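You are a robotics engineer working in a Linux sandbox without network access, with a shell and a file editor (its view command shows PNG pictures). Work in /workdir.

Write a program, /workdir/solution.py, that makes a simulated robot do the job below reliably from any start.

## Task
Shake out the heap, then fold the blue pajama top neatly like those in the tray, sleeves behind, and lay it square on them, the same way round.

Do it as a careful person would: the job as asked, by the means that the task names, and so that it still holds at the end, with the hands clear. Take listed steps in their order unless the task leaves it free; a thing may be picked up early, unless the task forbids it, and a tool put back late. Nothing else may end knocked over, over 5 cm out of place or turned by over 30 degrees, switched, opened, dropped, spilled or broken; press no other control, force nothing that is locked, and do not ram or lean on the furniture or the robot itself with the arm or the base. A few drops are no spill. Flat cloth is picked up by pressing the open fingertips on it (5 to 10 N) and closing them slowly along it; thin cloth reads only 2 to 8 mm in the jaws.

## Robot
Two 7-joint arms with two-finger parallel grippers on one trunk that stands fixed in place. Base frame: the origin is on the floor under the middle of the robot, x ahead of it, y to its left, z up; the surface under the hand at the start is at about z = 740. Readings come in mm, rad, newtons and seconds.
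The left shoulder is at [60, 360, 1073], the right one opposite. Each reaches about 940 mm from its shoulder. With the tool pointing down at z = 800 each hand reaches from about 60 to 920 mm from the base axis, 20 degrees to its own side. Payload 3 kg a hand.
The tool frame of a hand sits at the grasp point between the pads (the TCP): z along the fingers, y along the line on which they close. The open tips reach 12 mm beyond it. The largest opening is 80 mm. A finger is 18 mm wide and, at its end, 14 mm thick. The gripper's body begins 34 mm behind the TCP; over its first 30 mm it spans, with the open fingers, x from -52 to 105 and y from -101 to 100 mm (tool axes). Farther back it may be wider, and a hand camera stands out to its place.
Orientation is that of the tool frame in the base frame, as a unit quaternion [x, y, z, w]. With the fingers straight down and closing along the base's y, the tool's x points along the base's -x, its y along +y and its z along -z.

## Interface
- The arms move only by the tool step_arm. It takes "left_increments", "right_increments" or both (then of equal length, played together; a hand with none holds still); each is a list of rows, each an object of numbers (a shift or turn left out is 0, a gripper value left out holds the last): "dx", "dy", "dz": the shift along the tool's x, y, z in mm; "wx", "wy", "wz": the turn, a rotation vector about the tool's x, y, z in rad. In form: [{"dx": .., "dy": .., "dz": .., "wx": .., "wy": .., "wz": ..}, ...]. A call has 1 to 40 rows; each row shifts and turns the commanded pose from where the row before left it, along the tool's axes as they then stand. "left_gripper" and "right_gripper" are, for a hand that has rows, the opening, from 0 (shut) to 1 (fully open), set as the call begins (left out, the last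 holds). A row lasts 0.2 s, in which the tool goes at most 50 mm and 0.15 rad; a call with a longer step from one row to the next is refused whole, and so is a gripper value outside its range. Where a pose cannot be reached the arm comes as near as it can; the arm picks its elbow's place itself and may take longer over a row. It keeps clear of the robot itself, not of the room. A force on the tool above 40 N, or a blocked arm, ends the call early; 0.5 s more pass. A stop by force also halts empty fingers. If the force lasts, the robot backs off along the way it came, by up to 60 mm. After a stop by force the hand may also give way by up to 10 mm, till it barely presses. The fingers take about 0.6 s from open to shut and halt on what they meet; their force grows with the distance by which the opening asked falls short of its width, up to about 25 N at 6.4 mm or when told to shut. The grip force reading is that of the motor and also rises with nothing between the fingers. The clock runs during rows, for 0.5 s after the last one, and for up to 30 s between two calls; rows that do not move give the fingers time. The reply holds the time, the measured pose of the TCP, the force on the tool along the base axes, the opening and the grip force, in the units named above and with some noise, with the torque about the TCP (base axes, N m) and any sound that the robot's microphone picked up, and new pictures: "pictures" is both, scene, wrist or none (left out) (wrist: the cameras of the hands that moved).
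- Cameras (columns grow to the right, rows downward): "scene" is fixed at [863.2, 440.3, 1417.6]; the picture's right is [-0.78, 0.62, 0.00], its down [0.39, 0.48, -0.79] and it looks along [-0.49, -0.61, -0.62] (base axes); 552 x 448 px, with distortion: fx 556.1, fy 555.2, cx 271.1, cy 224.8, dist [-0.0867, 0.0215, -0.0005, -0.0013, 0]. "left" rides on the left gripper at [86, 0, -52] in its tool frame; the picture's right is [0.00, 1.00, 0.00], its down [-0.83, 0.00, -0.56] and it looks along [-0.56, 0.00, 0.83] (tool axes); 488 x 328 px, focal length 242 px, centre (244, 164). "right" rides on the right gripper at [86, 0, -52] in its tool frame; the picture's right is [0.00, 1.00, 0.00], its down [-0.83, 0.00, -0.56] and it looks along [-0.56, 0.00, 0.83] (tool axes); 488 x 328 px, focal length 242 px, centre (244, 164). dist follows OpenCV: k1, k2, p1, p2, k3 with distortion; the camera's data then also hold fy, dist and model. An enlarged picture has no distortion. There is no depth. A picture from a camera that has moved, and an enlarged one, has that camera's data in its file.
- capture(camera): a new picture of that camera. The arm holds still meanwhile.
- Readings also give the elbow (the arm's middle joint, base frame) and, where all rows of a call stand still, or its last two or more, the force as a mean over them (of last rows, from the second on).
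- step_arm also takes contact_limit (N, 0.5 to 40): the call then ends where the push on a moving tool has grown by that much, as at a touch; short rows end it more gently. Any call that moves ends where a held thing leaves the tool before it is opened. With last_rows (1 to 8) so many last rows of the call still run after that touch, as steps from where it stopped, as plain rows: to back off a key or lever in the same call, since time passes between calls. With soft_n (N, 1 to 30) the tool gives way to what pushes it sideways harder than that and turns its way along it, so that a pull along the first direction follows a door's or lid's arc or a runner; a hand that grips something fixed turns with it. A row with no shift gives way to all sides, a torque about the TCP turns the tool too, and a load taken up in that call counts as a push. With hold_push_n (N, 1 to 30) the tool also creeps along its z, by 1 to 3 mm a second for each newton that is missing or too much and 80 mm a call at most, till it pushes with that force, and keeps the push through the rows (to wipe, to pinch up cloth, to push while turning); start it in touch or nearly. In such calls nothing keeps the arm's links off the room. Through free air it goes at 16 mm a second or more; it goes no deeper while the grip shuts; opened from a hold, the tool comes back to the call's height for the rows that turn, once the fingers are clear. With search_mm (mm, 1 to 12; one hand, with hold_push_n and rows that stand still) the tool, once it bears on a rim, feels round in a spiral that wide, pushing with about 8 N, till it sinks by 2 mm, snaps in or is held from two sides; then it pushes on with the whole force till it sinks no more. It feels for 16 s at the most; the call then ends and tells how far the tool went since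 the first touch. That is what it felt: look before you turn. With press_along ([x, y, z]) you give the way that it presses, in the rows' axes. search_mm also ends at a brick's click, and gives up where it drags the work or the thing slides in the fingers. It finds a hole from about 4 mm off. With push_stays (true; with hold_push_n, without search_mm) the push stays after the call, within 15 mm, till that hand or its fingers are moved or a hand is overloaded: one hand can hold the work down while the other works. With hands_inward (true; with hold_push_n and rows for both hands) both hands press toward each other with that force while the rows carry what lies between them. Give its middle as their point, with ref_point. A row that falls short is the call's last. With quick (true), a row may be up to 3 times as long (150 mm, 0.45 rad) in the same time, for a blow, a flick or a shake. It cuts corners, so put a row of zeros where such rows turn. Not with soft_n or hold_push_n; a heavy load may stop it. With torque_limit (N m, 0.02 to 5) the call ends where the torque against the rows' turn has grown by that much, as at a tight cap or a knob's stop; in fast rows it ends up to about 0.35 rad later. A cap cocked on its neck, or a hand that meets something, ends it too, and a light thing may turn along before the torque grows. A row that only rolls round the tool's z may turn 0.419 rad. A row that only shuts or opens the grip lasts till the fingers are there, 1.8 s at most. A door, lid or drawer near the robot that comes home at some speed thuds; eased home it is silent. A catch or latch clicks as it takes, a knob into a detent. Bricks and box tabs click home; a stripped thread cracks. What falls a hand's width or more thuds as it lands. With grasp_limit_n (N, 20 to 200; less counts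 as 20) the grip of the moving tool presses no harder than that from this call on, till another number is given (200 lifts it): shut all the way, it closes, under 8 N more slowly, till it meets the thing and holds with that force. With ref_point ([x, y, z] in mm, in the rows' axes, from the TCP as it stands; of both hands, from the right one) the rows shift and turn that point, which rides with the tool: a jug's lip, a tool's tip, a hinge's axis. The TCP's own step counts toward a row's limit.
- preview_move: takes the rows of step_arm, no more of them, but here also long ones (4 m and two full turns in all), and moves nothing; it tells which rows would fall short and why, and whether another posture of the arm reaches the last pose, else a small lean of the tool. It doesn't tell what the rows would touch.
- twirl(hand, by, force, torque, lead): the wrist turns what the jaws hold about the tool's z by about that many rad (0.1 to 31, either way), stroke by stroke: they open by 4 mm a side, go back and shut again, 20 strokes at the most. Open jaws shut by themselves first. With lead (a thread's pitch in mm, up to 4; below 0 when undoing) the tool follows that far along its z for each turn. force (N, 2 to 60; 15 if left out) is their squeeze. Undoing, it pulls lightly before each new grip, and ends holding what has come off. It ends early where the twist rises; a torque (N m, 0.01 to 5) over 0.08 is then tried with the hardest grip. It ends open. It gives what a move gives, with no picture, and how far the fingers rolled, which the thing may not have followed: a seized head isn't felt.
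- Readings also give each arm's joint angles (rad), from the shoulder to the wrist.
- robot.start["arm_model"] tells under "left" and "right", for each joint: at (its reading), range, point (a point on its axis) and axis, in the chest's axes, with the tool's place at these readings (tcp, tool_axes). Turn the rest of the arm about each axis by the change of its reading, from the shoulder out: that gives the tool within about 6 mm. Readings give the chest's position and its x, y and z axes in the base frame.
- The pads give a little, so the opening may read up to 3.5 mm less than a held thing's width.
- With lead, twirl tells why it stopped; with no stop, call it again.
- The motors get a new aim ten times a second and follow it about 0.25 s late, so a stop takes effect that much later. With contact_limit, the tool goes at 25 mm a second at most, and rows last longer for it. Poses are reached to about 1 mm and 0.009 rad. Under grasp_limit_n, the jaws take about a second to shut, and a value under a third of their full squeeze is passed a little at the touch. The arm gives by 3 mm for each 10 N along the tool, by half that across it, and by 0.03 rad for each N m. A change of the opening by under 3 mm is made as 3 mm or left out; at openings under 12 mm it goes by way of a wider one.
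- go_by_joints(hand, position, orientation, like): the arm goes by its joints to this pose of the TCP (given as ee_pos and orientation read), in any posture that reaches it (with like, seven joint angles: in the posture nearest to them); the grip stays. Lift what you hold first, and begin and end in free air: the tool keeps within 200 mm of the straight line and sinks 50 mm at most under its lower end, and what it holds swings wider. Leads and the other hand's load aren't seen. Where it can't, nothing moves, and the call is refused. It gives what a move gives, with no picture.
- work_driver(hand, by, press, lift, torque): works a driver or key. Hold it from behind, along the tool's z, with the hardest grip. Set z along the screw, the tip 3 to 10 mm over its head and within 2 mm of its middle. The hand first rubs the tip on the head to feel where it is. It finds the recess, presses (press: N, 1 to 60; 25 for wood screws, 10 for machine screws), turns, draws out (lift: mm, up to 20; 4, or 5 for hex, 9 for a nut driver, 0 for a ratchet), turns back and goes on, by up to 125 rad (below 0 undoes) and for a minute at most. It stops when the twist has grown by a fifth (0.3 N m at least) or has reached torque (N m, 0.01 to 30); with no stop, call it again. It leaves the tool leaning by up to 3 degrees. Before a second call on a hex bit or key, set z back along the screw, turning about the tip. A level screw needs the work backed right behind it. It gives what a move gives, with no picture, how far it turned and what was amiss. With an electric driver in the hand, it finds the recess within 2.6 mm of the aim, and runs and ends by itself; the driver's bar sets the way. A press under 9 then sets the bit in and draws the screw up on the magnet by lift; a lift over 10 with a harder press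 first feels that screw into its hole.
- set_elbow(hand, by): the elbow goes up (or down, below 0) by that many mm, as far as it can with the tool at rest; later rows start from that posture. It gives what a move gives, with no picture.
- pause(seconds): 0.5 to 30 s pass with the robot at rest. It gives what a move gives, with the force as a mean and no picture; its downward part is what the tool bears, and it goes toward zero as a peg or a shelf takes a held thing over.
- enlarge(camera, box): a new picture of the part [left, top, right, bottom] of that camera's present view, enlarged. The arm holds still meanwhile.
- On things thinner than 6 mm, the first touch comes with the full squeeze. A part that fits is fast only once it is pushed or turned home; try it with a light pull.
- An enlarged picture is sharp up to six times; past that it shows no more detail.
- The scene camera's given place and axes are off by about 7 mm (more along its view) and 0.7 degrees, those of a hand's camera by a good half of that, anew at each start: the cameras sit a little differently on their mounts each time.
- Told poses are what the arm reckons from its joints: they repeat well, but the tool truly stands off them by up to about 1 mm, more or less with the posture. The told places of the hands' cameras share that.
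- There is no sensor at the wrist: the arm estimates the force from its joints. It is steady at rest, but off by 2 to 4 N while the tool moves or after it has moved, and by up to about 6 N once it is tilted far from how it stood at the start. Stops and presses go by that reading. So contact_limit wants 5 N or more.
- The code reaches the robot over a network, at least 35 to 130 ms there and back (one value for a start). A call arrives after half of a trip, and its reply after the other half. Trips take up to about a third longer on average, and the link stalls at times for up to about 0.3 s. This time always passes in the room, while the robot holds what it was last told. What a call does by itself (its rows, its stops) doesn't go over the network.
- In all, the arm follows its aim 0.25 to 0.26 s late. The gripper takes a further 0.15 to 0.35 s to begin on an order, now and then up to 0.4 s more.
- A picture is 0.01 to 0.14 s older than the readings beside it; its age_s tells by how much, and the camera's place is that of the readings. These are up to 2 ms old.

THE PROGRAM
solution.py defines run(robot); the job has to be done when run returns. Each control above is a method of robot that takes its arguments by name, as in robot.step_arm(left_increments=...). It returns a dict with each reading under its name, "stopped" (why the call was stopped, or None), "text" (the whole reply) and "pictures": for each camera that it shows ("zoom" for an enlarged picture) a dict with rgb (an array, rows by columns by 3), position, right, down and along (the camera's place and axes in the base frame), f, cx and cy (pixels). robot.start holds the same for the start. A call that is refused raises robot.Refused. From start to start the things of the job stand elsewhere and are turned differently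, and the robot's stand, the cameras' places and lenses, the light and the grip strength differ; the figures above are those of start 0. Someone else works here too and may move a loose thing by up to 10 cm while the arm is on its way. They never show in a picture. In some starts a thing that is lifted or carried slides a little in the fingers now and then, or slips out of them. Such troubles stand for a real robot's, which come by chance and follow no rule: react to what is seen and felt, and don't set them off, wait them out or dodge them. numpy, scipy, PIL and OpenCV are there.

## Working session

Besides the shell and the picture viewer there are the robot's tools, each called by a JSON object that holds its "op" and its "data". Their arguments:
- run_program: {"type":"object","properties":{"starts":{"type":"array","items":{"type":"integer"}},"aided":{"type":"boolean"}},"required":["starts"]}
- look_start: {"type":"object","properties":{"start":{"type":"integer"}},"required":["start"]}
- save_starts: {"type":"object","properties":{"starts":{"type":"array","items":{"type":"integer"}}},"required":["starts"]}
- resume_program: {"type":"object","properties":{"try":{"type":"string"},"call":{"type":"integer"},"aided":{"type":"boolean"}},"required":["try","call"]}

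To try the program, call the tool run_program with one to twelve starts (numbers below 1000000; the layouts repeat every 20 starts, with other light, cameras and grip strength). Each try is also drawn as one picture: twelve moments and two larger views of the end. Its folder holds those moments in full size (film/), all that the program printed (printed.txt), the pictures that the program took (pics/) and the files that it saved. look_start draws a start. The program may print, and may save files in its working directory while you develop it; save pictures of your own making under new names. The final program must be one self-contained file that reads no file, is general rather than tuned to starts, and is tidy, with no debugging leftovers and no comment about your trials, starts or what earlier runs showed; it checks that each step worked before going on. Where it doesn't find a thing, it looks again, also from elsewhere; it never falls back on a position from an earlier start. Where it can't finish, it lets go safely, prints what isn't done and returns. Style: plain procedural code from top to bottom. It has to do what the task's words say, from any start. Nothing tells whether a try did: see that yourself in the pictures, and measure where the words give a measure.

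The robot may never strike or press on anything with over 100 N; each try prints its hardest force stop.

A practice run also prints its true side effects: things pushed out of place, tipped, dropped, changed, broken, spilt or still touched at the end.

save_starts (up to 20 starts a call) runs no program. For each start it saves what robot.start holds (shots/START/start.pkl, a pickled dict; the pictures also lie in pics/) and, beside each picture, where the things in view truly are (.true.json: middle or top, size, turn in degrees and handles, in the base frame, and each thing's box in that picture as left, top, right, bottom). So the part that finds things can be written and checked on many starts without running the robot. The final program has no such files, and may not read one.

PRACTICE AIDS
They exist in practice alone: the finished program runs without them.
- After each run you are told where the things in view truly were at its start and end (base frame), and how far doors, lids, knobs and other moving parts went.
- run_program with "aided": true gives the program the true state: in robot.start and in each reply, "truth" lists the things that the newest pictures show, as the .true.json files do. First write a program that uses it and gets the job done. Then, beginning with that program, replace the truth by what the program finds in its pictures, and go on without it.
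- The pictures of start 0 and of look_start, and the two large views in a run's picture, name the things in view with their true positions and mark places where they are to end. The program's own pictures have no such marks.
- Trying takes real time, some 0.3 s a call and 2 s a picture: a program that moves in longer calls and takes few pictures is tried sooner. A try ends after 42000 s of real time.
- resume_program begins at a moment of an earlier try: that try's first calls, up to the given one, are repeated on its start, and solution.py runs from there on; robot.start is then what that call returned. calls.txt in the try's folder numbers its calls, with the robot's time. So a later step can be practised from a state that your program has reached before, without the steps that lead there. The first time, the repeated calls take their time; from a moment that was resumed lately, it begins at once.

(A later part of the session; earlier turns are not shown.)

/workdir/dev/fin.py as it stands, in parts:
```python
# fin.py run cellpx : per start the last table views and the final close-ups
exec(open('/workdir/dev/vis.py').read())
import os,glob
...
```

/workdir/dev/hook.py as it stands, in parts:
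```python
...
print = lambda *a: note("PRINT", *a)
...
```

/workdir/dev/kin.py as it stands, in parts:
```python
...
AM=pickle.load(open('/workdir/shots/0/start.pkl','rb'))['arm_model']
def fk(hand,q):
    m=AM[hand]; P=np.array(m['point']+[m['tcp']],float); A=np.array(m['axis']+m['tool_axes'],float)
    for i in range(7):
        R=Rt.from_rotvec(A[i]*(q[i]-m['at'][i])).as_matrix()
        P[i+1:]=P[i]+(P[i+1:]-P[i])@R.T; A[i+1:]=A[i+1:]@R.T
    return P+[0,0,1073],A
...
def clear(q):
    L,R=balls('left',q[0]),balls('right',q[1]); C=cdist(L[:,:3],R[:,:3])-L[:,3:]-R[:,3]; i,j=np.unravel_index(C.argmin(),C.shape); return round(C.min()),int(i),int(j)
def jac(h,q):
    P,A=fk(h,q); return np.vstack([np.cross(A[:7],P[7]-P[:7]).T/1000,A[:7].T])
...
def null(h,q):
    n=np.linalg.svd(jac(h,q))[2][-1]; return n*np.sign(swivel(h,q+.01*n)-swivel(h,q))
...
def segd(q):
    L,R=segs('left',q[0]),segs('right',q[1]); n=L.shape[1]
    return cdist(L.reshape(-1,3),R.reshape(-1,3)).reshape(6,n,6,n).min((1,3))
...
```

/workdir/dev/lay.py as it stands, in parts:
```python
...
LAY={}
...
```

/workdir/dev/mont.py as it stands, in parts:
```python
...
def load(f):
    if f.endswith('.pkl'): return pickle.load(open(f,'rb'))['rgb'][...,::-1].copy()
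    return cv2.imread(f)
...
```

```bash
cd /workdir && cat > /tmp/pr.py <<'E'
import sys; sys.path.insert(0,'/workdir/dev')
from kin import *
import collections
np.set_printoptions(linewidth=200,suppress=True,precision=2)
C=collections.Counter(); T=[]
for f in sorted(glob.glob('/workdir/runs/012*/probe.pkl')):
    L=pickle.load(open(f,'rb'))
    tr={}
    for r in L: tr.setdefault(r[0][0],[]).append(r)
    for t,rs in tr.items():
        C[re.sub(r'[-\d.]+','N',' '.join(rs[-1][4])).replace('left','H').replace('right','H')[:400]]+=1; T.append(rs)
for k,v in C.most_common(): print(v,k)
pickle.dump(T,open('/tmp/T.pkl','wb'))
# swivel change per step vs. clearance for some
for rs in T[:24]:
    s=''
    for a,b in zip(rs,rs[1:]):
        i=0 if b[0][1]=='left' else 1; h=b[0][1]
        dq=np.array(b[1][i])-a[1][i]; n=null(h,np.array(a[1][i]))
        s+=' %d:%.2f'%(clear(b[1])[0],dq@n) if abs(dq@n)>.01 else ' %d'%clear(b[1])[0]
    print(s, 'REACH' if any('reach' in l for l in rs[-1][4]) else 'STOP' if any('stopped' in l for l in rs[-1][4]) else '')
E
python3 /tmp/pr.py
```

```text
266 
137 H hand out of reach, approached as far as the arm can: row N (row N: the arm would meet the other arm; short by N mm and N rad)
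23 stopped in row N (H hand): the force on the tool passed its limit at N N (the readings are from after the stop) (hand on the other arm); the commanded pose is now the measured one
2 the H forearm leant on something, up to N N
 107 96 84 71 61 49 36 24 12 1:-1.39 
 110 98 86 76 63 51 39 28 16 4 -8 -12 REACH
 116 106 95 88 78 70 59 51 42 35 26 20 12 7 
 113 103 91 80 67 58 46 36 25 15 2 -5:-0.14 -5 REACH
 123 116 115 109 109 103 97 87 76 76 REACH
 102 96 86 79 69 63 53 48 38 34 26:0.53 
 103 93 86 76 64:0.10 61 REACH
 104 93 81 70 57 45 33:0.34 
 116 106 95 86 75 68 58 49 39 31 23 14 1 -11:-0.15 
 105 94 82 70 57 45 34 30 31 33 34:0.37 STOP
 113:-0.03 105 94 86 76 66 54 42 30 20 9 -2 -11 -10:-1.15 
 107 96 84 73 61 49 37 25 15 3 -7 -8 -8 REACH
 113 102 91 78 67 56 45 33 21 10 -1 -8 -10 -10 
 113 101 89 79 67 55 43 32 22 19 18 17 18 20:-0.02 STOP
 100 91 80 71 61 53 44 39 30 23:0.06 15 13 6 5 
 92 84 71 61 50 41 30 19 8 -1 -8 REACH
 121 113 103 95 87 79 70 64 56 51 43 38 31 20 
 98 89 78 68 55 47 35 27 15 7 -3 -10 -11 REACH
 95 86 74 65 53 45 33 25 14 7 -2 -7:-0.13 -6 REACH
 111 101 90 81 70 61 51 40 29 17 6 1 REACH
 111 99 89 77 67 57 48 36 24 13 3 -5 -11 -12 
 108 97 86:0.12 74 63 52 40 29 18 7 -3 -10 REACH
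 105 93:0.08 82 70 59 48 36 26 17 6 -2 -9 -10:0.74 
 102:-0.03 91 80 66 56:0.54 
```

```bash
cd /workdir && cat > /tmp/pr2.py <<'E'
import sys; sys.path.insert(0,'/workdir/dev')
from kin import *
np.set_printoptions(linewidth=220,suppress=True,precision=0)
T=pickle.load(open('/tmp/T.pkl','rb'))
def pts(h,q):
    P,A=fk(h,q); Tz=A[9]
    return np.array([P[0],P[2],P[3],P[4],P[6],P[7]-100*Tz,P[7]]),P,A
P,A=fk('left',AM['left']['at']); print(P, A.round(2).tolist()); print(AM['left']['range'],AM['right']['range'])
D=[]
for ti,rs in enumerate(T):
    for a,b in zip(rs,rs[1:]):
        h=b[0][1]; i=0 if h=='left' else 1
        q=np.array(a[1]); dq=np.array(b[1][i])-q[i]; n=null(h,q[i])
        g=q.copy(); g[i]+=np.linalg.pinv(jac(h,q[i]))@np.r_[(b[0][2]-a[2][i])[:3]/1000,0,0,0]
        lab='R' if any('reach' in l for l in b[4]) else 'F' if any('stopped' in l for l in b[4]) else 'S' if abs(dq@n)>.04 else '-'
        D.append((ti,i,lab,q,g,np.array(b[1])))
pickle.dump(D,open('/tmp/D.pkl','wb'))
t=np.linspace(0,1,15)[:,None]
def feat(g,i):
    H=('left','right'); m=pts(H[i],g[i])[0]; o=pts(H[1-i],g[1-i])[0]
    return cdist(m,o)
F=np.array([feat(d[4],d[1]) for d in D]); lab=np.array([d[2] for d in D]); c=np.array([clear(d[4])[0] for d in D])
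for side in (0,1):
    s=np.array([d[1]==side for d in D])
    print(F[(lab=='-')&s].min(0))
for d,f,cc in zip(D,F,c):
    if d[2]=='R' and cc>15:
        f2=feat(d[5],d[1]); k=np.unravel_index(f2.argmin(),f2.shape); sd=segd(d[5]); 
        print(d[0],d[1],clear(d[5]),k[0],k[1],round(f2.min()),sd[1:4,1:4].ravel())
E
python3 /tmp/pr2.py
```

```text
[[  60.  360. 1073.]
 [  60.  360. 1073.]
 [  99.  356. 1387.]
 [ 179.  342. 1376.]
 [ 533.  277. 1218.]
 [ 533.  277. 1218.]
 [ 619.  261. 1111.]
 [ 619.  261. 1011.]] [[0.0, 0.0, -1.0], [0.09, 1.0, 0.0], [-0.12, 0.01, -0.99], [0.18, 0.98, -0.01], [-0.8, 0.15, 0.59], [0.18, 0.98, -0.0], [0.0, 0.0, 1.0], [-1.0, 0.0, 0.0], [0.0, 1.0, -0.0], [-0.0, -0.0, -1.0]]
[[-2.86234, 2.86234], [-1.72788, 1.72788], [-2.86234, 2.86234], [0.10472, 3.03687], [-2.86234, 2.86234], [-0.57596, 3.12414], [-3.64774, 2.07694]] [[-2.86234, 2.86234], [-1.72788, 1.72788], [-2.86234, 2.86234], [0.10472, 3.03687], [-2.86234, 2.86234], [-0.57596, 3.12414], [-3.64774, 2.07694]]
[[720. 624. 588. 342. 296. 296. 277.]
 [617. 523. 451. 306. 366. 366. 444.]
 [574. 500. 465. 258. 301. 301. 384.]
 [337. 312. 276. 205. 164. 164. 200.]
 [265. 391. 348. 171.  98.  98. 118.]
 [265. 391. 348. 171.  98.  98. 118.]
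 [294. 433. 403. 219. 112. 112.  44.]]
[[720. 619. 578. 340. 265. 265. 294.]
 [623. 516. 507. 320. 399. 399. 438.]
 [588. 445. 458. 281. 355. 355. 407.]
 [348. 307. 257. 193. 180. 180. 225.]
 [300. 371. 305. 172. 100. 100. 112.]
 [300. 371. 305. 172. 100. 100. 112.]
 [283. 446. 387. 206. 118. 118.  41.]]
4 1 (76, 9, 7) 5 3 210 [239. 157. 157. 266. 180. 180. 309. 231. 231.]
6 1 (61, 6, 6) 6 6 147 [245. 174. 169. 244. 165. 162. 254. 169. 156.]
36 1 (41, 1, 6) 6 6 174 [234. 176. 176. 234. 172. 172. 254. 172. 171.]
38 1 (64, 9, 7) 6 6 133 [247. 161. 161. 255. 168. 168. 280. 206. 172.]
39 1 (71, 9, 7) 5 4 193 [252. 176. 175. 254. 175. 175. 277. 189. 189.]
54 1 (32, 0, 6) 4 4 152 [256. 178. 178. 256. 175. 175. 243. 168. 150.]
64 1 (74, 9, 1) 5 3 176 [278. 195. 175. 277. 197. 175. 284. 211. 191.]
70 1 (72, 8, 7) 5 3 184 [272. 189. 178. 265. 179. 173. 266. 182. 178.]
74 1 (72, 6, 1) 5 4 177 [256. 220. 210. 242. 182. 182. 242. 181. 175.]
75 1 (39, 1, 0) 6 6 136 [240. 153. 153. 247. 167. 167. 280. 218. 178.]
79 1 (70, 9, 6) 5 3 173 [261. 175. 168. 269. 191. 172. 297. 232. 205.]
80 1 (68, 9, 8) 5 4 212 [254. 179. 179. 255. 178. 178. 274. 188. 188.]
90 1 (71, 9, 8) 4 4 240 [257. 190. 190. 259. 189. 189. 282. 199. 199.]
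106 1 (27, 8, 7) 4 4 163 [260. 210. 187. 215. 144. 133. 215. 144. 133.]
107 1 (71, 9, 7) 5 4 182 [258. 175. 175. 258. 174. 174. 273. 187. 180.]
124 1 (59, 9, 8) 6 6 201 [247. 161. 161. 250. 165. 165. 292. 217. 210.]
125 1 (38, 13, 8) 5 3 235 [217. 142. 142. 306. 222. 220. 375. 296. 295.]
140 1 (56, 0, 1) 6 6 179 [258. 174. 174. 260. 174. 174. 284. 198. 189.]
147 1 (60, 3, 3) 6 6 130 [250. 174. 173. 250. 172. 171. 266. 181. 155.]
154 1 (68, 9, 7) 6 6 171 [245. 166. 166. 257. 170. 170. 292. 208. 192.]
159 1 (31, 0, 3) 5 4 161 [223. 162. 162. 220. 141. 141. 225. 141. 141.]
163 1 (34, 3, 0) 6 6 116 [239. 172. 172. 239. 165. 164. 246. 167. 139.]
173 1 (45, 1, 6) 6 6 152 [230. 172. 170. 230. 171. 169. 257. 176. 159.]
179 1 (66, 9, 6) 6 6 135 [255. 169. 166. 256. 174. 166. 284. 219. 176.]
181 1 (69, 9, 8) 4 4 189 [254. 186. 186. 253. 177. 177. 258. 174. 174.]
184 1 (69, 9, 8) 4 4 213 [261. 174. 174. 260. 173. 173. 269. 184. 184.]
199 1 (55, 1, 0) 4 4 214 [263. 191. 191. 268. 191. 191. 286. 198. 198.]
209 1 (73, 9, 8) 4 4 261 [265. 198. 198. 269. 198. 198. 289. 218. 218.]
212 1 (58, 3, 2) 6 6 105 [253. 175. 174. 256. 174. 174. 264. 185. 144.]
224 1 (75, 9, 7) 6 6 178 [244. 181. 176. 235. 181. 176. 236. 202. 187.]
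231 1 (76, 9, 8) 4 3 250 [254. 177. 177. 271. 190. 190. 309. 237. 237.]
238 0 (19, 1, 10) 5 5 207 [257. 256. 269. 223. 209. 209. 213. 205. 205.]
242 1 (62, 9, 7) 5 3 190 [246. 161. 161. 254. 167. 166. 265. 185. 180.]
248 1 (61, 1, 0) 6 6 190 [259. 179. 176. 259. 178. 175. 279. 192. 189.]
264 1 (43, 3, 0) 6 6 129 [237. 150. 149. 244. 163. 154. 288. 227. 175.]
274 1 (64, 9, 5) 4 3 198 [253. 166. 166. 260. 173. 172. 297. 218. 218.]
290 1 (71, 9, 7) 5 3 202 [239. 169. 169. 258. 175. 175. 294. 206. 205.]
299 1 (71, 9, 7) 6 6 174 [262. 176. 175. 261. 174. 173. 272. 187. 180.]
315 1 (75, 9, 7) 5 3 187 [257. 173. 172. 268. 182. 176. 294. 212. 208.]
324 1 (65, 6, 0) 6 6 150 [267. 180. 176. 267. 180. 176. 279. 202. 173.]
327 1 (64, 9, 8) 4 3 216 [247. 171. 171. 253. 171. 171. 285. 197. 197.]
340 1 (67, 9, 8) 5 3 253 [255. 178. 178. 265. 185. 185. 298. 220. 220.]
347 1 (28, 1, 0) 6 6 149 [228. 172. 167. 228. 159. 152. 239. 160. 149.]
352 1 (27, 0, 1) 6 6 120 [248. 174. 174. 247. 165. 165. 251. 167. 143.]
353 1 (70, 9, 8) 4 4 183 [262. 178. 178. 262. 178. 178. 282. 196. 183.]
362 1 (70, 9, 8) 4 4 229 [255. 186. 186. 256. 185. 185. 281. 197. 197.]
367 1 (60, 9, 6) 4 3 162 [247. 166. 154. 251. 184. 161. 294. 240. 219.]
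373 1 (64, 0, 1) 6 6 150 [248. 165. 165. 261. 173. 173. 294. 214. 183.]
374 1 (34, 0, 1) 6 6 126 [236. 174. 174. 240. 174. 174. 263. 187. 155.]
392 1 (71, 9, 7) 4 3 209 [259. 174. 174. 259. 174. 174. 282. 196. 191.]
398 1 (76, 1, 4) 4 3 220 [295. 223. 215. 282. 197. 195. 282. 197. 195.]
402 1 (56, 3, 0) 6 6 188 [243. 161. 161. 256. 171. 171. 302. 224. 206.]
404 1 (75, 9, 7) 6 6 179 [241. 155. 155. 259. 179. 179. 301. 234. 206.]
412 1 (59, 6, 1) 6 6 134 [239. 181. 174. 239. 177. 171. 263. 184. 157.]
416 1 (63, 9, 7) 6 6 107 [255. 167. 167. 256. 169. 167. 275. 202. 155.]
418 1 (72, 9, 7) 6 6 157 [262. 177. 174. 262. 178. 174. 281. 211. 182.]
420 1 (72, 9, 8) 4 4 260 [270. 194. 194. 270. 193. 193. 283. 207. 207.]
```

```bash
cd /workdir && cat > /tmp/pr3.py <<'E'
import sys; sys.path.insert(0,'/workdir/dev')
from kin import *
np.set_printoptions(linewidth=220,suppress=True,precision=0)
D=pickle.load(open('/tmp/D.pkl','rb'))
H=('left','right')
def chain(h,q):
    P,A=fk(h,q); z=A[9]; t=np.linspace(0,1,9)[:-1,None]
    F=P[7]-207*z
    return np.vstack([P[3]+t*(P[4]-P[3]),P[4]+t[::2]*(F-P[4]),F+np.linspace(0,207,11)[:,None]*z])
names=['E%d'%i for i in range(8)]+['W%d'%i for i in range(4)]+['T%d'%round(207-20.7*i) for i in range(11)]
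first={}
for d in D:
    first.setdefault(d[0],[]).append(d)
for ti,ds in list(first.items())[:60]:
    s=''
    for d in ds:
        C=cdist(chain('left',d[4][0])[:19],chain('right',d[4][1])[:19]); k=np.unravel_index(C.argmin(),C.shape)
        if 140<C.min()<200 or (d[2]!='-' and C.min()>140): s+=' %s%s%d'%('lr'[d[1]],d[2],C.min()); kk=k
    print(ti,names[kk[0]],names[kk[1]],s)
E
python3 /tmp/pr3.py
```

```text
0 T207 T207  r-189 l-177 r-167 l-154 r-141
1 T207 T207  r-191 l-180 r-168 l-156 r-144
2 T83 T83  r-198 l-186 r-175 l-163 r-151
3 T207 W2  l-198 r-188 l-176 rS165 lR155
4 E6 T207  r-197 l-191 r-180 l-172 r-161 l-156 rR146
5 T207 T186  l-199 r-186 l-175 r-162 lS150
6 T104 T83  r-193 l-181 r-170 lS158 rR146
7 T207 T207  l-194 r-182 l-171 r-158 lS146
8 T166 T207  l-192 r-180 l-168 r-157 l-146
9 T83 T83  l-196 r-184 l-173 r-161 l-148
10 T207 E7  r-196 l-186 r-179 l-168 rS162
11 T83 T124  l-198 r-187 l-176 r-164 l-153 r-141
12 T83 T83  r-187 l-175 r-164 l-155 r-153
13 T83 T83  l-187 r-175 l-163 r-152 l-149 r-148 l-146 rF146
14 T166 T207  rS217 r-195 l-186 r-175
15 T207 T186  r-191 l-179 r-168 lR156
16 T83 T83  l-190 r-177 l-165 r-154 l-143
17 T186 W1  r-191 l-182 r-176 lR166
18 T207 W3  l-197 r-184 l-173 rS162 lR150
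19 T207 T145  l-196 r-185 l-173 r-162 l-149
20 T83 T83  l-192 r-181 l-168 r-156 l-145
21 T186 T207  lS205 r-194 l-182 r-171 l-159 r-148
22 T207 T186  rS270 r-198 l-187 r-176 l-163 r-153 lS141
23 T207 T186  r-195 l-185 r-174 lS160
24 E7 T207  r-192 l-185 r-174 lS164
25 T83 T83  r-193
26 T207 T207  l-188 r-178 l-165 r-151
27 T83 T83  l-189 r-176 l-163 r-153 l-140
28 E7 T207  r-199 l-193 r-185 l-179 r-170 lS162
29 T83 T83  r-195 l-181 r-170 l-157 rS146
30 E6 T207  l-198 r-187 l-180 r-171 lS165
31 T207 T186  l-190 r-179 l-168 r-157 l-146
32 T207 T207  r-197 l-186 r-173 l-162 rS151
33 T186 T207  l-191 r-178 l-166 r-155
34 T83 T83  r-193 l-182 r-171 l-157 r-147 l-148 rF148
35 T207 T207  r-195 l-186 r-171 lS161 rS150
36 T83 T124  l-194 rS184 l-173 rR160
37 T207 W0  rS207 l-194 r-184 lR172
38 E7 T207  r-193 l-185 r-175 l-166 rR157
39 W1 T207  l-198 r-187 l-176 rR166
40 T145 T207  r-197 l-186 r-175 l-165 r-154 lS144
41 T207 T186  lS297 l-190 r-179 l-166 rS155
42 T104 T83  l-188 r-178 l-167 r-154 l-144 r-142 lS140
43 T207 T124  r-192 l-183 r-172 lS162
44 T207 T186  l-194 r-184 l-173 r-164 l-153 rS143
45 T83 T83  l-198 rS187
46 T207 E7  r-197 l-185 r-176 lR165
47 T207 E7  r-195 l-184 r-175 lR162
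48 T186 T207  l-197 r-186 l-174 r-161 lS148
49 T207 W0  lS282 r-194 l-182 r-172 lR161
50 T207 T207  lS229 r-194 lS181
51 T104 T83  l-190 r-178 l-167 r-156 l-143
52 T207 E5  l-189 r-187 l-180 r-176 l-168 r-165 l-157 r-154 l-144 r-141
53 T83 T83  r-198 l-185 r-172 l-162 r-150 l-141
54 T83 T104  l-198 r-186 l-175 r-165 l-155 rR145
55 T207 W1  r-197 l-188 r-177
56 T83 T104  r-196 l-185 r-173 l-161 r-149 lS140
57 T207 W0  r-195 l-184 rS173
58 T83 T145  l-191 r-182 l-170 r-159 lS149
59 T207 T145  r-189 lR179
```

```bash
cd /workdir && cat > /tmp/pr4.py <<'E'
import sys; sys.path.insert(0,'/workdir/dev')
from kin import *
np.set_printoptions(linewidth=220,suppress=True,precision=2)
D=pickle.load(open('/tmp/D.pkl','rb'))
H=('left','right'); ev=[]
for ti,i,lab,q,g,r in D:
    s=(r[i]-q[i])@null(H[i],q[i])
    if lab in 'SR': ev.append((clear(g),clear(q)[0],'lr'[i],lab,round(s,2),q[i]))
ev.sort(key=lambda e:-e[0][0])
for e in ev[:48]: print(*e)
print([e[0][0] for e in ev[48:]])
E
python3 /tmp/pr4.py
```

```text
(144, 13, 8) 149 r S 0.11 [ 1.05  0.15  0.02  2.25 -0.09  0.81  0.61]
(141, 14, 8) 139 l S 0.04 [-0.21  0.58  0.49  1.7   0.2   1.05 -0.63]
(117, 1, 6) 129 l S -0.06 [ 0.94  0.32 -0.08  2.07  0.55  0.45 -1.85]
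(116, 8, 11) 127 l S -0.08 [ 0.97  0.2  -0.18  2.05 -0.14  0.89 -0.51]
(110, 8, 10) 121 l S -0.1 [ 0.41  0.21  0.22  1.88  0.34  1.37 -0.33]
(110, 9, 1) 119 l S -0.07 [ 0.31 -0.21  0.06  2.58  0.66  0.65 -2.79]
(108, 8, 11) 119 l S 0.09 [ 0.32  0.2   0.57  1.83 -0.75  1.13  0.65]
(105, 9, 8) 115 l S 0.09 [ 0.88 -0.15 -0.55  2.41  0.42  0.84 -2.73]
(105, 0, 1) 117 l S -0.05 [ 0.21 -0.41  0.04  2.31  0.28  1.3  -1.84]
(105, 7, 10) 117 l S -0.07 [ 0.8   0.27 -0.24  1.92 -0.21  0.53 -0.73]
(105, 3, 0) 116 l S -0.05 [-0.02 -0.37  0.02  2.66  0.21  1.   -2.52]
(104, 1, 0) 114 r S 0.05 [ 0.25  0.55  0.04  1.52  0.47  1.29 -2.77]
(102, 8, 10) 113 r S -0.04 [ 0.14 -0.43 -0.11  2.49  0.25  1.14 -1.18]
(101, 8, 10) 112 l S -0.11 [ 0.87  0.2  -0.27  1.83  0.11  1.44 -0.95]
(100, 8, 10) 110 l S 0.07 [ 0.03  0.32  0.62  1.64 -0.19  1.33 -0.15]
(99, 2, 0) 111 r S 0.06 [ 0.27  0.4   0.31  1.58  0.26  0.81 -2.62]
(98, 1, 0) 110 r S -0.1 [ 0.34  0.24  0.3   1.72  0.22  1.05 -2.24]
(97, 0, 10) 107 l S -0.07 [ 0.5   0.41  0.04  1.5   0.15  1.39 -0.49]
(97, 7, 10) 107 r S 0.07 [ 0.84  0.34 -0.1   1.56 -0.28  1.57 -0.86]
(97, 9, 0) 105 l S -0.1 [ 0.12 -0.16  0.26  2.33 -0.48  0.92 -2.74]
(95, 7, 10) 106 l S 0.05 [ 0.1   0.52  0.65  1.5  -0.41  1.24 -0.57]
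(94, 0, 1) 105 r S 0.08 [ 0.72  0.25 -0.2   1.95  0.12  0.79  0.81]
(94, 8, 12) 103 r S 0.05 [-0.35 -0.3   0.6   2.69  0.94  0.37 -1.94]
(93, 0, 10) 100 r S 0.06 [ 0.82  0.53 -0.33  1.27 -0.03  1.17 -1.78]
(93, 0, 3) 105 r S 0.07 [ 0.48  0.36  0.12  1.63  0.27  0.99 -0.56]
(89, 8, 10) 99 r S 0.04 [-0.04 -0.42  0.21  2.63  0.26  0.81 -2.27]
(89, 8, 11) 100 l S -0.12 [ 0.64  0.17  0.13  2.14 -0.09  0.96  0.5 ]
(86, 9, 7) 98 r S 0.08 [ 0.69  0.26  0.04  1.62 -0.36  1.17  0.16]
(85, 8, 8) 97 l S 0.12 [ 0.27  0.11  0.49  2.26  0.15  1.09 -1.32]
(82, 0, 10) 89 r S 0.05 [ 0.82  0.39 -0.55  1.71  0.39  1.05  0.1 ]
(82, 1, 0) 93 l S -0.05 [ 0.71  0.7  -0.29  1.24  0.37  1.15 -1.58]
(78, 9, 8) 90 r S -2.57 [ 0.72 -0.2   0.34  2.63  0.39  0.71  0.84]
(76, 1, 0) 87 r S 0.06 [ 0.5   0.48  0.21  1.64  0.27  0.84 -1.55]
(76, 8, 10) 86 r S 0.09 [ 0.72  0.2  -0.28  1.93  0.06  0.96 -1.11]
(76, 1, 4) 87 l S 0.11 [ 0.05 -0.19  0.34  2.34 -0.45  0.92 -2.74]
(75, 9, 1) 81 l S 0.15 [ 0.75  0.39 -0.16  2.05  0.24  0.32 -2.04]
(75, 6, 6) 86 r S 0.05 [ 0.9   0.37 -0.36  2.03 -0.04  0.47 -1.08]
(74, 9, 8) 85 r S 0.07 [ 0.86  0.28  0.08  1.67 -0.19  1.44 -1.04]
(74, 9, 6) 82 l S 0.2 [ 0.71 -0.1  -0.24  2.25 -0.35  0.73 -1.78]
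(72, 9, 10) 81 r S -0.52 [ 0.46  0.05  0.31  2.22  0.36  1.02 -1.33]
(70, 9, 7) 77 r S 0.05 [ 0.73  0.41  0.18  1.79  0.06  1.07 -0.41]
(70, 9, 7) 81 l S 0.1 [ 0.39  0.3   0.04  1.71 -0.22  1.37 -1.65]
(70, 8, 10) 79 l S 0.06 [ 0.31  0.39  0.46  1.79 -0.14  1.55 -0.1 ]
(70, 3, 0) 81 r S 0.09 [ 1.57  0.15 -0.38  2.09 -0.27  1.03 -1.19]
(69, 9, 8) 79 l S 0.31 [ 0.09 -0.14  0.14  2.49 -0.17  0.71 -1.83]
(69, 0, 0) 81 l S 0.58 [ 0.24 -0.27  0.04  2.53 -0.55  1.27 -0.96]
(68, 9, 8) 79 l S 0.58 [ 0.27  0.24  0.    2.1  -0.31  1.37 -2.03]
(68, 9, 8) 80 r S -1.61 [ 1.    0.37 -0.34  1.77 -0.27  0.91 -0.95]
[68, 68, 68, 67, 67, 67, 67, 67, 67, 67, 66, 66, 66, 66, 66, 66, 66, 66, 65, 65, 65, 65, 65, 65, 65, 64, 64, 64, 64, 64, 64, 64, 64, 63, 63, 63, 63, 63, 62, 61, 61, 61, 61, 61, 60, 60, 60, 60, 60, 60, 60, 59, 59, 59, 58, 58, 58, 58, 57, 57, 57, 57, 56, 56, 56, 56, 56, 56, 55, 55, 55, 55, 54, 54, 54, 53, 53, 53, 53, 52, 52, 51, 51, 50, 49, 49, 49, 49, 48, 48, 47, 47, 46, 45, 45, 43, 42, 42, 42, 41, 41, 40, 40, 40, 39, 39, 38, 38, 38, 37, 37, 37, 34, 34, 34, 33, 33, 32, 32, 32, 31, 30, 30, 30, 30, 29, 28, 28, 28, 28, 28, 27, 27, 27, 26, 26, 26, 26, 26, 26, 25, 24, 23, 23, 23, 23, 23, 23, 23, 22, 22, 22, 21, 21, 21, 21, 21, 20, 20, 20, 20, 19, 19, 19, 18, 18, 18, 18, 18, 18, 17, 17, 17, 17, 17, 17, 16, 16, 16, 16, 15, 15, 15, 14, 13, 13, 13, 13, 13, 13, 13, 12, 12, 12, 12, 11, 11, 11, 11, 10, 10, 10, 10, 10, 10, 9, 9, 9, 9, 9, 7, 7, 6, 6, 6, 6, 5, 5, 5, 5, 5, 4, 4, 4, 4, 4, 3, 3, 3, 2, 2, 2, 2, 2, 2, 2, 1, 1, 1, 1, 1, 0, 0, 0, 0, -1, -2, -2, -2, -2, -2, -2, -2, -2, -3, -3, -3, -4, -4, -4, -4, -4, -4, -5, -5, -5, -6, -6, -6, -6, -6, -6, -6, -6, -6, -7, -7, -8, -8, -8, -8, -8, -8, -9, -9, -9, -9, -9, -10, -10, -10, -10, -10, -11, -11, -11, -11, -11, -11, -11, -11, -11, -11, -12, -12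, -12, -12, -12, -12, -12, -12, -12, -12, -12, -12, -12, -13, -13, -13, -13, -13, -13, -13, -13, -13, -13, -13, -14, -14, -14, -14, -14, -14, -14, -14, -15, -15, -15, -15, -15, -15, -15, -16, -16, -16, -16, -16, -16, -16, -16, -16, -16, -17, -17, -17, -17, -17, -17, -18, -18, -18, -18, -18, -18, -18, -18, -19, -19, -19, -19, -19, -19, -19, -20, -20, -20, -20, -21, -22, -22, -22, -22, -22, -23, -23, -23, -24, -25, -26]
```

```bash
cd /workdir && cat dev/fin.py dev/mont.py dev/lg.sh dev/off.py dev/dry.py dev/ed.py; ls runs/010_start14 | head -150 | tr '\n' ' '; cat runs/010_start14/log.txt | cut -c1-260
```

```text
# fin.py run cellpx : per start the last table views and the final close-ups
exec(open('/workdir/dev/vis.py').read())
import os,glob
run,w=sys.argv[1],int(sys.argv[2]); n=int(sys.argv[3]) if len(sys.argv)>3 else 2; ims=[];labs=[]
for d in sorted(glob.glob(f'{run}_*'),key=lambda d:int(d.split('start')[1])):
    rows=[r for r in map(str.split,open(d+'/maps.txt')) if r[1].endswith('z') and len(r)>2]
    if len(rows)<4: continue
    for r in rows[-n:]:
        pics=[PIC(d,i) for i in r[1:]]; z=float(r[0]); c=map_cloth(pics,z)
        ims.append(draw(pics,c,None,z,size=int(max(75,np.ptp(c['border'],axis=0).max()/4+8)))); labs.append(d.split('start')[1]+':'+r[1])
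    zs=[f for f in sorted(glob.glob(d+'/p*z.png')) if f[-8:-4]>rows[-1][2]][-2:]
    for f in zs: ims.append(cv2.imread(f)); labs.append(f[-8:-4])
    for _ in range(2-len(zs)): ims.append(np.zeros((10,10,3),np.uint8)); labs.append('')
cv2.imwrite('/tmp/m.png',mont(ims,(1540//w)//(n+2)*(n+2),w,labs))
import sys,pickle,glob,numpy as np,cv2
def load(f):
    if f.endswith('.pkl'): return pickle.load(open(f,'rb'))['rgb'][...,::-1].copy()
    return cv2.imread(f)
def mont(ims,cols,w=None,labels=None):
    if w: ims=[cv2.resize(i,(w,int(i.shape[0]*w/i.shape[1])),interpolation=cv2.INTER_AREA if w<i.shape[1] else cv2.INTER_CUBIC) for i in ims]
    H=max(i.shape[0] for i in ims); W=max(i.shape[1] for i in ims)
    cols=min(cols,len(ims))
    M=np.zeros((H*((len(ims)+cols-1)//cols),W*cols,3),np.uint8)
    for k,i in enumerate(ims):
        y,x=H*(k//cols),W*(k%cols); M[y:y+i.shape[0],x:x+i.shape[1]]=i
        if labels: cv2.putText(M,labels[k],(x+3,y+13),0,0.45,(0,255,255),1,cv2.LINE_AA)
    return M
if __name__=='__main__':
    cols=int(sys.argv[1]); w=int(sys.argv[2]); fs=sys.argv[3:]
    cv2.imwrite('/tmp/m.png',mont([load(f) for f in fs],cols,w,[f.split('/')[-1][:-4] for f in fs]))
for d in /workdir/runs/$1_*; do echo "== ${d##*start}"; grep -E "${2:-variant|strip|packet|final|SHORT|PRINT}|^[A-Za-z.]*(Error|Refused)" $d/log.txt | grep -v "^ " | sed -E 's/\} \{frame.*//; s/frame:\[\[[-0-9. ]*\] [-0-9.]*\] //; s/^#([0-9]+) t[0-9]+/\1/' | cut -c1-${3:-170}; done
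import glob,time
P={}
exec("".join(open(f).read() for f in sorted(glob.glob('/workdir/src/[a-y]_*.py'))))
exec(open('/workdir/dev/lay.py').read())
def note(*a): pass
EDGE={0:176,12:168,14:174,16:322,19:272,2:272,3:224,4:322,7:170,8:266}
def setup(k):
    m,h=LAY[k]['pile']
    SCENE.update(pile=dict(frame=(m+108*unit(h),h+180),length=216,width=174,z=780,middle=m),edge=EDGE.get(k,m[0]-205),left=m[1]+1020,right=-max(abs(m[1])+200,480))
import os; os.chdir('/tmp')
exec(open('/workdir/solution.py').read())
import builtins,glob
VERB=[1]
def note(*a):
    if VERB[0]: builtins.print(" ".join(_f(x) for x in a)[:200])
NOW.update(pickle.load(open('/workdir/shots/0/start.pkl','rb')))
def PIC(d,i):
    p=pickle.load(open(f'/workdir/runs/{d}/p{i}.pkl','rb')); p['rgb']=cv2.imread(f'/workdir/runs/{d}/p{i}.png')[...,::-1].copy(); return p
def MAPS(d):
    return [_mc([PIC(d,i) for i in r[1:]],float(r[0])) for r in map(str.split,open(f'/workdir/runs/{d}/maps.txt')) if r[1].endswith('z')]
class R:
    Refused=KeyError
    def step_arm(s,**kw):
        o={'stopped':None}
        for h in HANDS:
            p=np.array(NOW[h+'_ee_pos']); A=Rotation.from_quat(NOW[h+'_orientation']).as_matrix()
            rows=kw.get(h+'_increments',[]); assert len(rows)<=40
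            for r in rows:
                v=list(r.values()); assert kw.get('quick') or (np.linalg.norm(v[:3])<=50 and np.linalg.norm(v[3:])<=.15),v
                p=p+A@v[:3]; A=A@Rotation.from_rotvec(v[3:]).as_matrix()
            o[h+'_ee_pos']=p; o[h+'_orientation']=Rotation.from_matrix(A).as_quat()
        return o
    def capture(s,camera): return {'pictures':{camera:PIC('009_start8','095r')}}
    def enlarge(s,camera,box): return {'pictures':{'zoom':PIC('009_start8','096z')}}
def rep(f,a,b,n=1):
    f='/workdir/src/'+f; s=open(f).read(); assert s.count(a)>=1 and (n==0 or s.count(a)==n),(f,a,s.count(a)); open(f,'w').write(s.replace(a,b))
def fn(f,name,new):
    import re
    f='/workdir/src/'+f; s=open(f).read(); m=re.search(r'^def %s\(.*?(?=^def |^# ---|\Z)'%name,s,re.S|re.M); assert m,name
    open(f,'w').write(s[:m.start()]+(new.strip('\n')+'\n\n\n' if new.strip() else '')+s[m.end():])
calls.txt film film.png log.txt maps.txt p002r.pkl p002r.png p004r.pkl p004r.png p006r.pkl p006r.png p008l.pkl p008l.png p010l.pkl p010l.png p011r.pkl p011r.png p012z.pkl p012z.png p013z.pkl p013z.png p014l.pkl p014l.png p014r.pkl p014r.png p017l.pkl p017l.png p017r.pkl p017r.png p017s.pkl p017s.png p023l.pkl p023l.png p023r.pkl p023r.png p023s.pkl p023s.png p026l.pkl p026l.png p027r.pkl p027r.png p028z.pkl p028z.png p029z.pkl p029z.png p030l.pkl p030l.png p030r.pkl p030r.png p033l.pkl p033l.png p033r.pkl p033r.png p033s.pkl p033s.png p038l.pkl p038l.png p038r.pkl p038r.png p038s.pkl p038s.png p041l.pkl p041l.png p042r.pkl p042r.png p043z.pkl p043z.png p044z.pkl p044z.png p045l.pkl p045l.png p045r.pkl p045r.png p048l.pkl p048l.png p048r.pkl p048r.png p048s.pkl p048s.png p049l.pkl p049l.png p049r.pkl p049r.png p049s.pkl p049s.png p050l.pkl p050l.png p050r.pkl p050r.png p050s.pkl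 p050s.png p053l.pkl p053l.png p054r.pkl p054r.png p055z.pkl p055z.png p056z.pkl p056z.png p057l.pkl p057l.png p057r.pkl p057r.png p060l.pkl p060l.png p060r.pkl p060r.png p060s.pkl p060s.png p061l.pkl p061l.png p061r.pkl p061r.png p061s.pkl p061s.png p062l.pkl p062l.png p062r.pkl p062r.png p062s.pkl p062s.png p065l.pkl p065l.png p066r.pkl p066r.png p067z.pkl p067z.png p068z.pkl p068z.png p069l.pkl p069l.png p069r.pkl p069r.png p072l.pkl p072l.png p072r.pkl p072r.png p072s.pkl p072s.png p073l.pkl p073l.png p073r.pkl p073r.png p073s.pkl p073s.png p074l.pkl p074l.png p074r.pkl p074r.png p074s.pkl #0 t0 variant 14 {drag:50 end:1 top:32 tin:10 tv:20 op:30 sin:15 hop:30 hin:10 stroke:45 sz:4}
#8 t6 scene {pile:{frame:[[504 -479] 155] length:217 width:176 excess:2.35 fill:0.95 z:776 middle:[405 -434]} edge:178 left:644 right:-634}
#13 t10 state [[586 298] -63] 28736 0 0.35 0.36 0 {1:0 -1:0}
#13 t10 heap 0.14 [{left:[619 67 754 -76 1.60 -6] right:[680 -120 754 105 -0.63 2.38]} {left:[619 67 834 -76 1.03 -6] right:[680 -120 834 105 -0.07 2.53]} {left:[560 95 1120 -94 0.93 -6] right:[560 -95 1120 87 -0.06 2.28]}]
#29 t39 state [[162 27] -1.11] 88696 0 1.00 0.95 0 {1:0.14 -1:0.44}
#29 t39 spread 0.15 [[360 244] -60] [[406 137] [410 -142]]
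#44 t70 state [[355 249] -61] 136984 0 1.00 1.00 1.00 {1:0.45 -1:0.50}
#44 t70 fold 0.09 {left:[253 46 754 -61 -0.88 1.55] right:[429 -179 754 119 -0.00 -0.00]} {left:[391 123 770 -61 -0.20 0.35] right:[492 -144 770 119 -0.02 0.03]}
#56 t92 fold 0 {left:[587 209 754 -61 0.00 -0.00] right:[674 -54 754 119 -0.00 -0.00]} {left:[443 130 770 -61 0.00 -0.00] right:[619 -84 770 119 0.00 -0.00]}
#68 t118 strip {frame:[[361 243] -61] length:434 width:185 excess:5 fill:0.98}
#68 t118 fold 0.20 {left:[631 -91 754 -151 -6 -3] right:[503 -161 754 29 6 3]} {left:[459 217 778 -151 -10 -5] right:[332 145 778 29 7 11]}
#81 t141 packet {frame:[[366 241] -62] length:231 width:185 excess:2.79 fill:0.94}
#81 t141 carry 5 {left:[534 79 754 -152 -10 -5] right:[406 11 754 38 7 5]} {left:[560 -421 998 -114 36 -51] right:[499 -552 998 75 -1.00 -12]} {left:[355 -330 813 -114 10 -21] right:[294 -462 813 75 -14 20]}
#93 t179 final {frame:[[513 -487] 154] length:250 width:213 excess:13 fill:0.93} {frame:[[504 -479] 155] length:217 width:176 excess:2.35 fill:0.95 z:776 middle:[405 -434]}
#97 t183 real 1821
```

```bash
cd /workdir/runs && f=""; for k in 0 10 14 19; do d=010_start$k; z=($(ls $d/p*z.png | tail -4)); f="$f ${z[0]} ${z[2]} ${z[3]}"; done; python3 ../dev/mont.py 3 500 $f
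```

```text
(no output)
```

View /tmp/m.png

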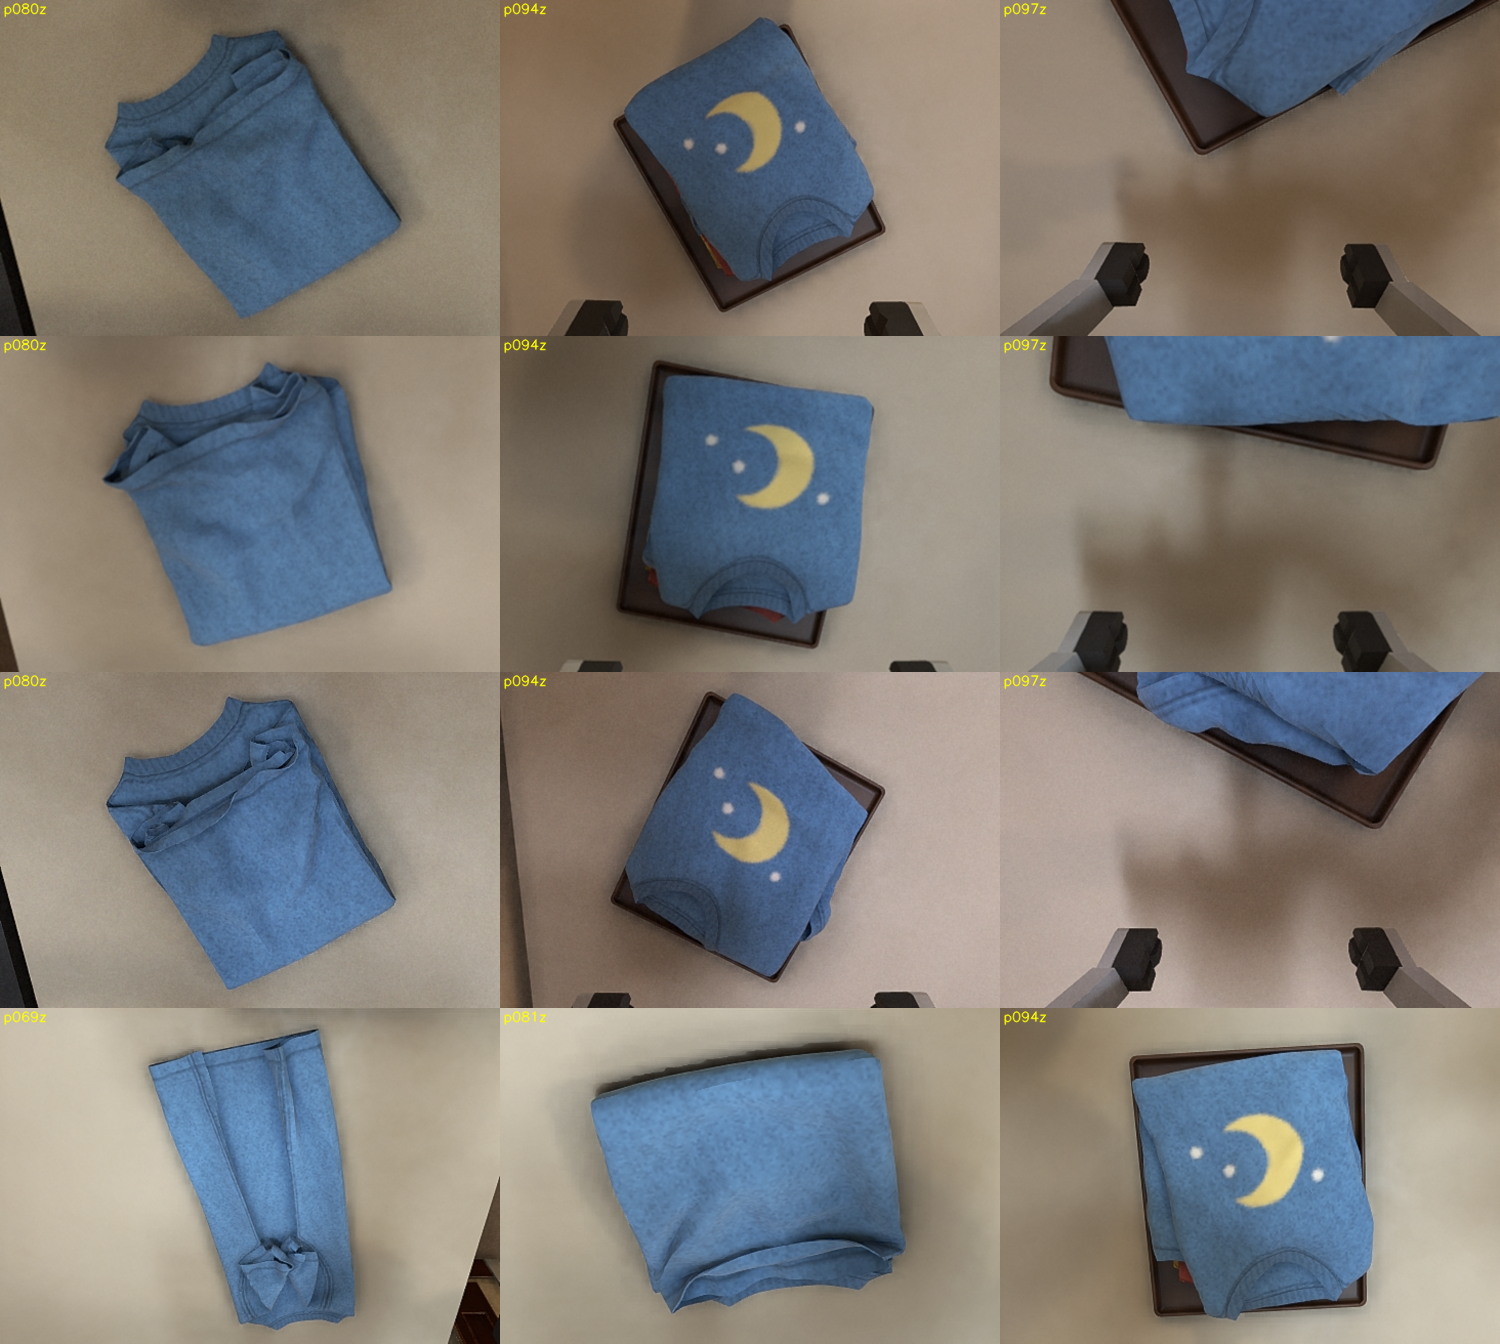

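```bash
cd /workdir/runs && ls 010_start14/ | grep -v '^p[0-9]'; ls 010_start14/film 010_start14/pics | head -30 | tr '\n' ' '; for k in 0 10 14 19; do grep "    T " 010_start$k/trace.txt | tail -1; done; cat 010_start14/printed.txt | tail -5; python3 -c "
import json,glob
f=sorted(glob.glob('/workdir/shots/14/pics/*scene*true.json'))[0]
for b in json.load(open(f)): print(json.dumps(b)[:900])
"; cat ../dev/lay.py; cat ../dev/vis.py
```

```text
calls.txt
film
film.png
log.txt
maps.txt
pics
printed.txt
solution.py
trace.txt
010_start14/film: 00_0s.png 01_19s.png 02_35s.png 03_57s.png 04_70s.png 05_86s.png 06_99s.png 07_114s.png 08_132s.png 09_153s.png 10_169s.png 11_184s.png  010_start14/pics: 000_left.json 000_left.png 000_right.json 000_right.png 000_scene.json 000_scene.png 002_right.json 002_right.png 004_right.json 004_right.png 006_right.json 006_right.png 009_left.json 009_left.png 011_left.json     T {own_corners:[[366 -259 771] [447 -408 803] [435 -419 803] [407 -368 800]] neck:[480 -317 788] lies_open:0.32 top_z:822 corners:[[517 -384 794] [418 -240 786] [237 -357 795] [329 -508 811]]}
    T {own_corners:[[612 -284 790] [591 -436 791] [545 -413 797] [535 -317 795]] neck:[624 -360 788] lies_open:0.30 top_z:818 corners:[[621 -252 788] [426 -249 799] [406 -434 804] [615 -447 797]]}
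    T {own_corners:[[509 -365 761] [388 -513 791] [384 -509 800] [478 -415 798]] neck:[487 -520 788] lies_open:0.34 top_z:821 corners:[[548 -407 795] [363 -310 805] [249 -447 807] [425 -577 768]]}
    T {own_corners:[[526 -112 788] [548 -255 792] [501 -223 801] [464 -152 796]] neck:[596 -165 785] lies_open:0.31 top_z:824 corners:[[605 -242 786] [562 -81 788] [358 -116 802] [381 -299 805]]}
"time_s"
"things"
import json,glob,numpy as np,pickle
LAY={}
for k in range(20):
    T={}
    for f in glob.glob(f'/workdir/shots/{k}/pics/*.true.json'):
        for b in json.load(open(f))['things']: T[b['name']]=b
    r=T.get('folded red pajama top') or T.get('valet tray')
    LAY[k]=dict(pile=(np.array(r['centre'][:2]),r['yaw']+90) if r else None,heap=np.array(T['blue pajama top']['centre'][:2]),others=[n for n in T if 'pajama' not in n and 'tray' not in n])
import sys,pickle,glob,time; sys.path.insert(0,'/workdir/dev')
from mont import mont
for f in sorted(glob.glob('/workdir/src/[a-y]_*.py')): exec(open(f).read())
def L(f): return pickle.load(open(f,'rb'))
def px(xy): return np.round((np.asarray(xy)-MAP_XY[0,0])/CELL)[...,::-1].astype(np.int32)
def draw(pics,cloth=None,frame=None,z=745,pts=(),size=150,rects=(),mid=None):
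    M=np.zeros((*MAP_XY.shape[:2],3),np.uint8)
    for p in pics[::-1]:
        rgb,seen=top_view(p,z); M[seen]=np.clip(rgb[seen][:,::-1]*1.2,0,255)
    if cloth is not None and frame is not None and 0: cv2.polylines(M,[px(cloth['border'])],True,(255,255,255),1)
    if frame is not None:
        for part in OUTLINE.values():
            for s in (1,-1): cv2.polylines(M,[px(to_base(frame,np.array(part)*[1,s]))],False,(0,0,255),1)
    for r in rects:
        cv2.polylines(M,[px(to_base(r['frame'],np.array([[0,-.5],[0,.5],[1,.5],[1,-.5]])*[r['length'],r['width']]))],True,(0,255,0),1)
    for p in pts: cv2.circle(M,tuple(map(int,px(p[:2]))),3,(0,255,255),1)
    c=px(mid if mid is not None else (cloth['border'].min(0)+cloth['border'].max(0))/2); M=np.pad(M,((size,size),(size,size),(0,0)))
    return M[c[1]:c[1]+2*size,c[0]:c[0]+2*size]
def note(*a): print(*a)
def PIC(d,i):
    p=L(f'{d}/p{i}.pkl'); p['rgb']=cv2.imread(f'{d}/p{i}.png')[...,::-1].copy(); return p
```

```bash
cd /workdir/runs && python3 -c "
import json,glob
f=sorted(glob.glob('/workdir/shots/14/pics/*scene*true.json'))[0]
for b in json.load(open(f))['things']: print(json.dumps(b)[:1000])
exec(open('/workdir/dev/lay.py').read())
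for k in LAY: print(k,LAY[k]['heap'],LAY[k]['others'],end='; ')
"; echo; grep -h scene 0{09,10}_*/log.txt | sed -E 's/.*z:/z:/' | tr '\n' ';'; python3 ../dev/mont.py 4 380 $(ls 010_start19/p0{84,85,86,87,88,89,90,91}s.png 2>/dev/null) $(ls 010_start19/p0{85,86,87,88,89,90}[lr].png 2>/dev/null| head -11)
```

```text
{"name": "blue pajama top", "centre": [656.0, -23.0, 772.0], "corners": [[740.0, -92.0, 742.0], [615.0, 92.0, 743.0], [573.0, 53.0, 744.0], [671.0, -149.0, 748.0]], "top_z": 851.0, "own_corners": [[579.0, -6.0, 741.0], [651.0, -18.0, 741.0], [677.0, -131.0, 741.0], [624.0, 66.0, 741.0]], "lies_open": 0.21, "neck": [731.0, -68.0, 745.0], "box": [267, 281, 408, 397]}
{"name": "folded red pajama top", "centre": [404.0, -434.0, 776.0], "size": [189.0, 229.0, 21.0], "yaw": -116.0, "tilt": 0, "foot_top_z": [766.0, 787.0]}
{"name": "valet tray", "centre": [401.0, -438.0, 747.0], "size": [240.0, 280.0, 14.0], "yaw": -117.0, "tilt": 0, "foot_top_z": [740.0, 754.0]}
0 [562.  17.] []; 1 [662. 170.] []; 2 [642. -27.] []; 3 [686. -84.] []; 4 [694.   4.] []; 5 [623. -36.] []; 6 [651.  21.] []; 7 [ 652. -122.] []; 8 [ 704. -213.] []; 9 [664.  26.] []; 10 [648.  53.] []; 11 [679.  74.] []; 12 [630.   3.] []; 13 [ 656. -139.] []; 14 [656. -23.] []; 15 [686. 125.] []; 16 [710.  20.] []; 17 [641.  15.] []; 18 [707. -31.] []; 19 [745. 177.] []; 
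z:777 middle:[397 -376]} edge:176};    lay_on_pile(robot, scene, packet);z:780 middle:[378 -411]} edge:168};    lay_on_pile(robot, scene, packet);z:778 middle:[406 -433]} edge:174};    lay_on_pile(robot, scene, packet);z:779 middle:[549 -439]} edge:322};    packet = fold_up(robot, scene, cloth, frame);z:783 middle:[482 -191]} edge:272};    cloth, frame = spread_out(robot, scene, np.array([560, 0]));    near = spread_by(robot, scene, cloth, frame, list(hem_corners.values()), [LENGTH - 15] * 2, 0, frame[1] + P["hdir"]);z:781 middle:[462 -347]} edge:272};    lay_on_pile(robot, scene, packet);z:778 middle:[432 -449]} edge:224};    lay_on_pile(robot, scene, packet);z:781 middle:[535 -370]} edge:322};    near = spread_by(robot, scene, cloth, frame, list(hem_corners.values()), [LENGTH - 15] * 2, 0, frame[1] + P["hdir"]);z:777 middle:[381 -351]} edge:170};    lay_on_pile(robot, scene, packet);z:770 middle:[477 -492]} edge:266};z:776 middle:[398 -376]} edge:180 left:638 right:-576};z:778 middle:[430 -218]} edge:236 left:686 right:-480};z:776 middle:[533 -359]} edge:274 left:686 right:-559};z:781 middle:[379 -411]} edge:176 left:658 right:-611};z:776 middle:[405 -434]} edge:178 left:644 right:-634};z:779 middle:[549 -439]} edge:328 left:644 right:-639};z:783 middle:[482 -191]} edge:276 left:686 right:-480};z:779 middle:[462 -347]} edge:276 left:686 right:-547};z:778 middle:[432 -449]} edge:228 left:596 right:-649};z:781 middle:[535 -370]} edge:326 left:640 right:-570};z:777 middle:[382 -351]} edge:182 left:594 right:-551};z:768 middle:[478 -493]} edge:270 left:500 right:-693};
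```

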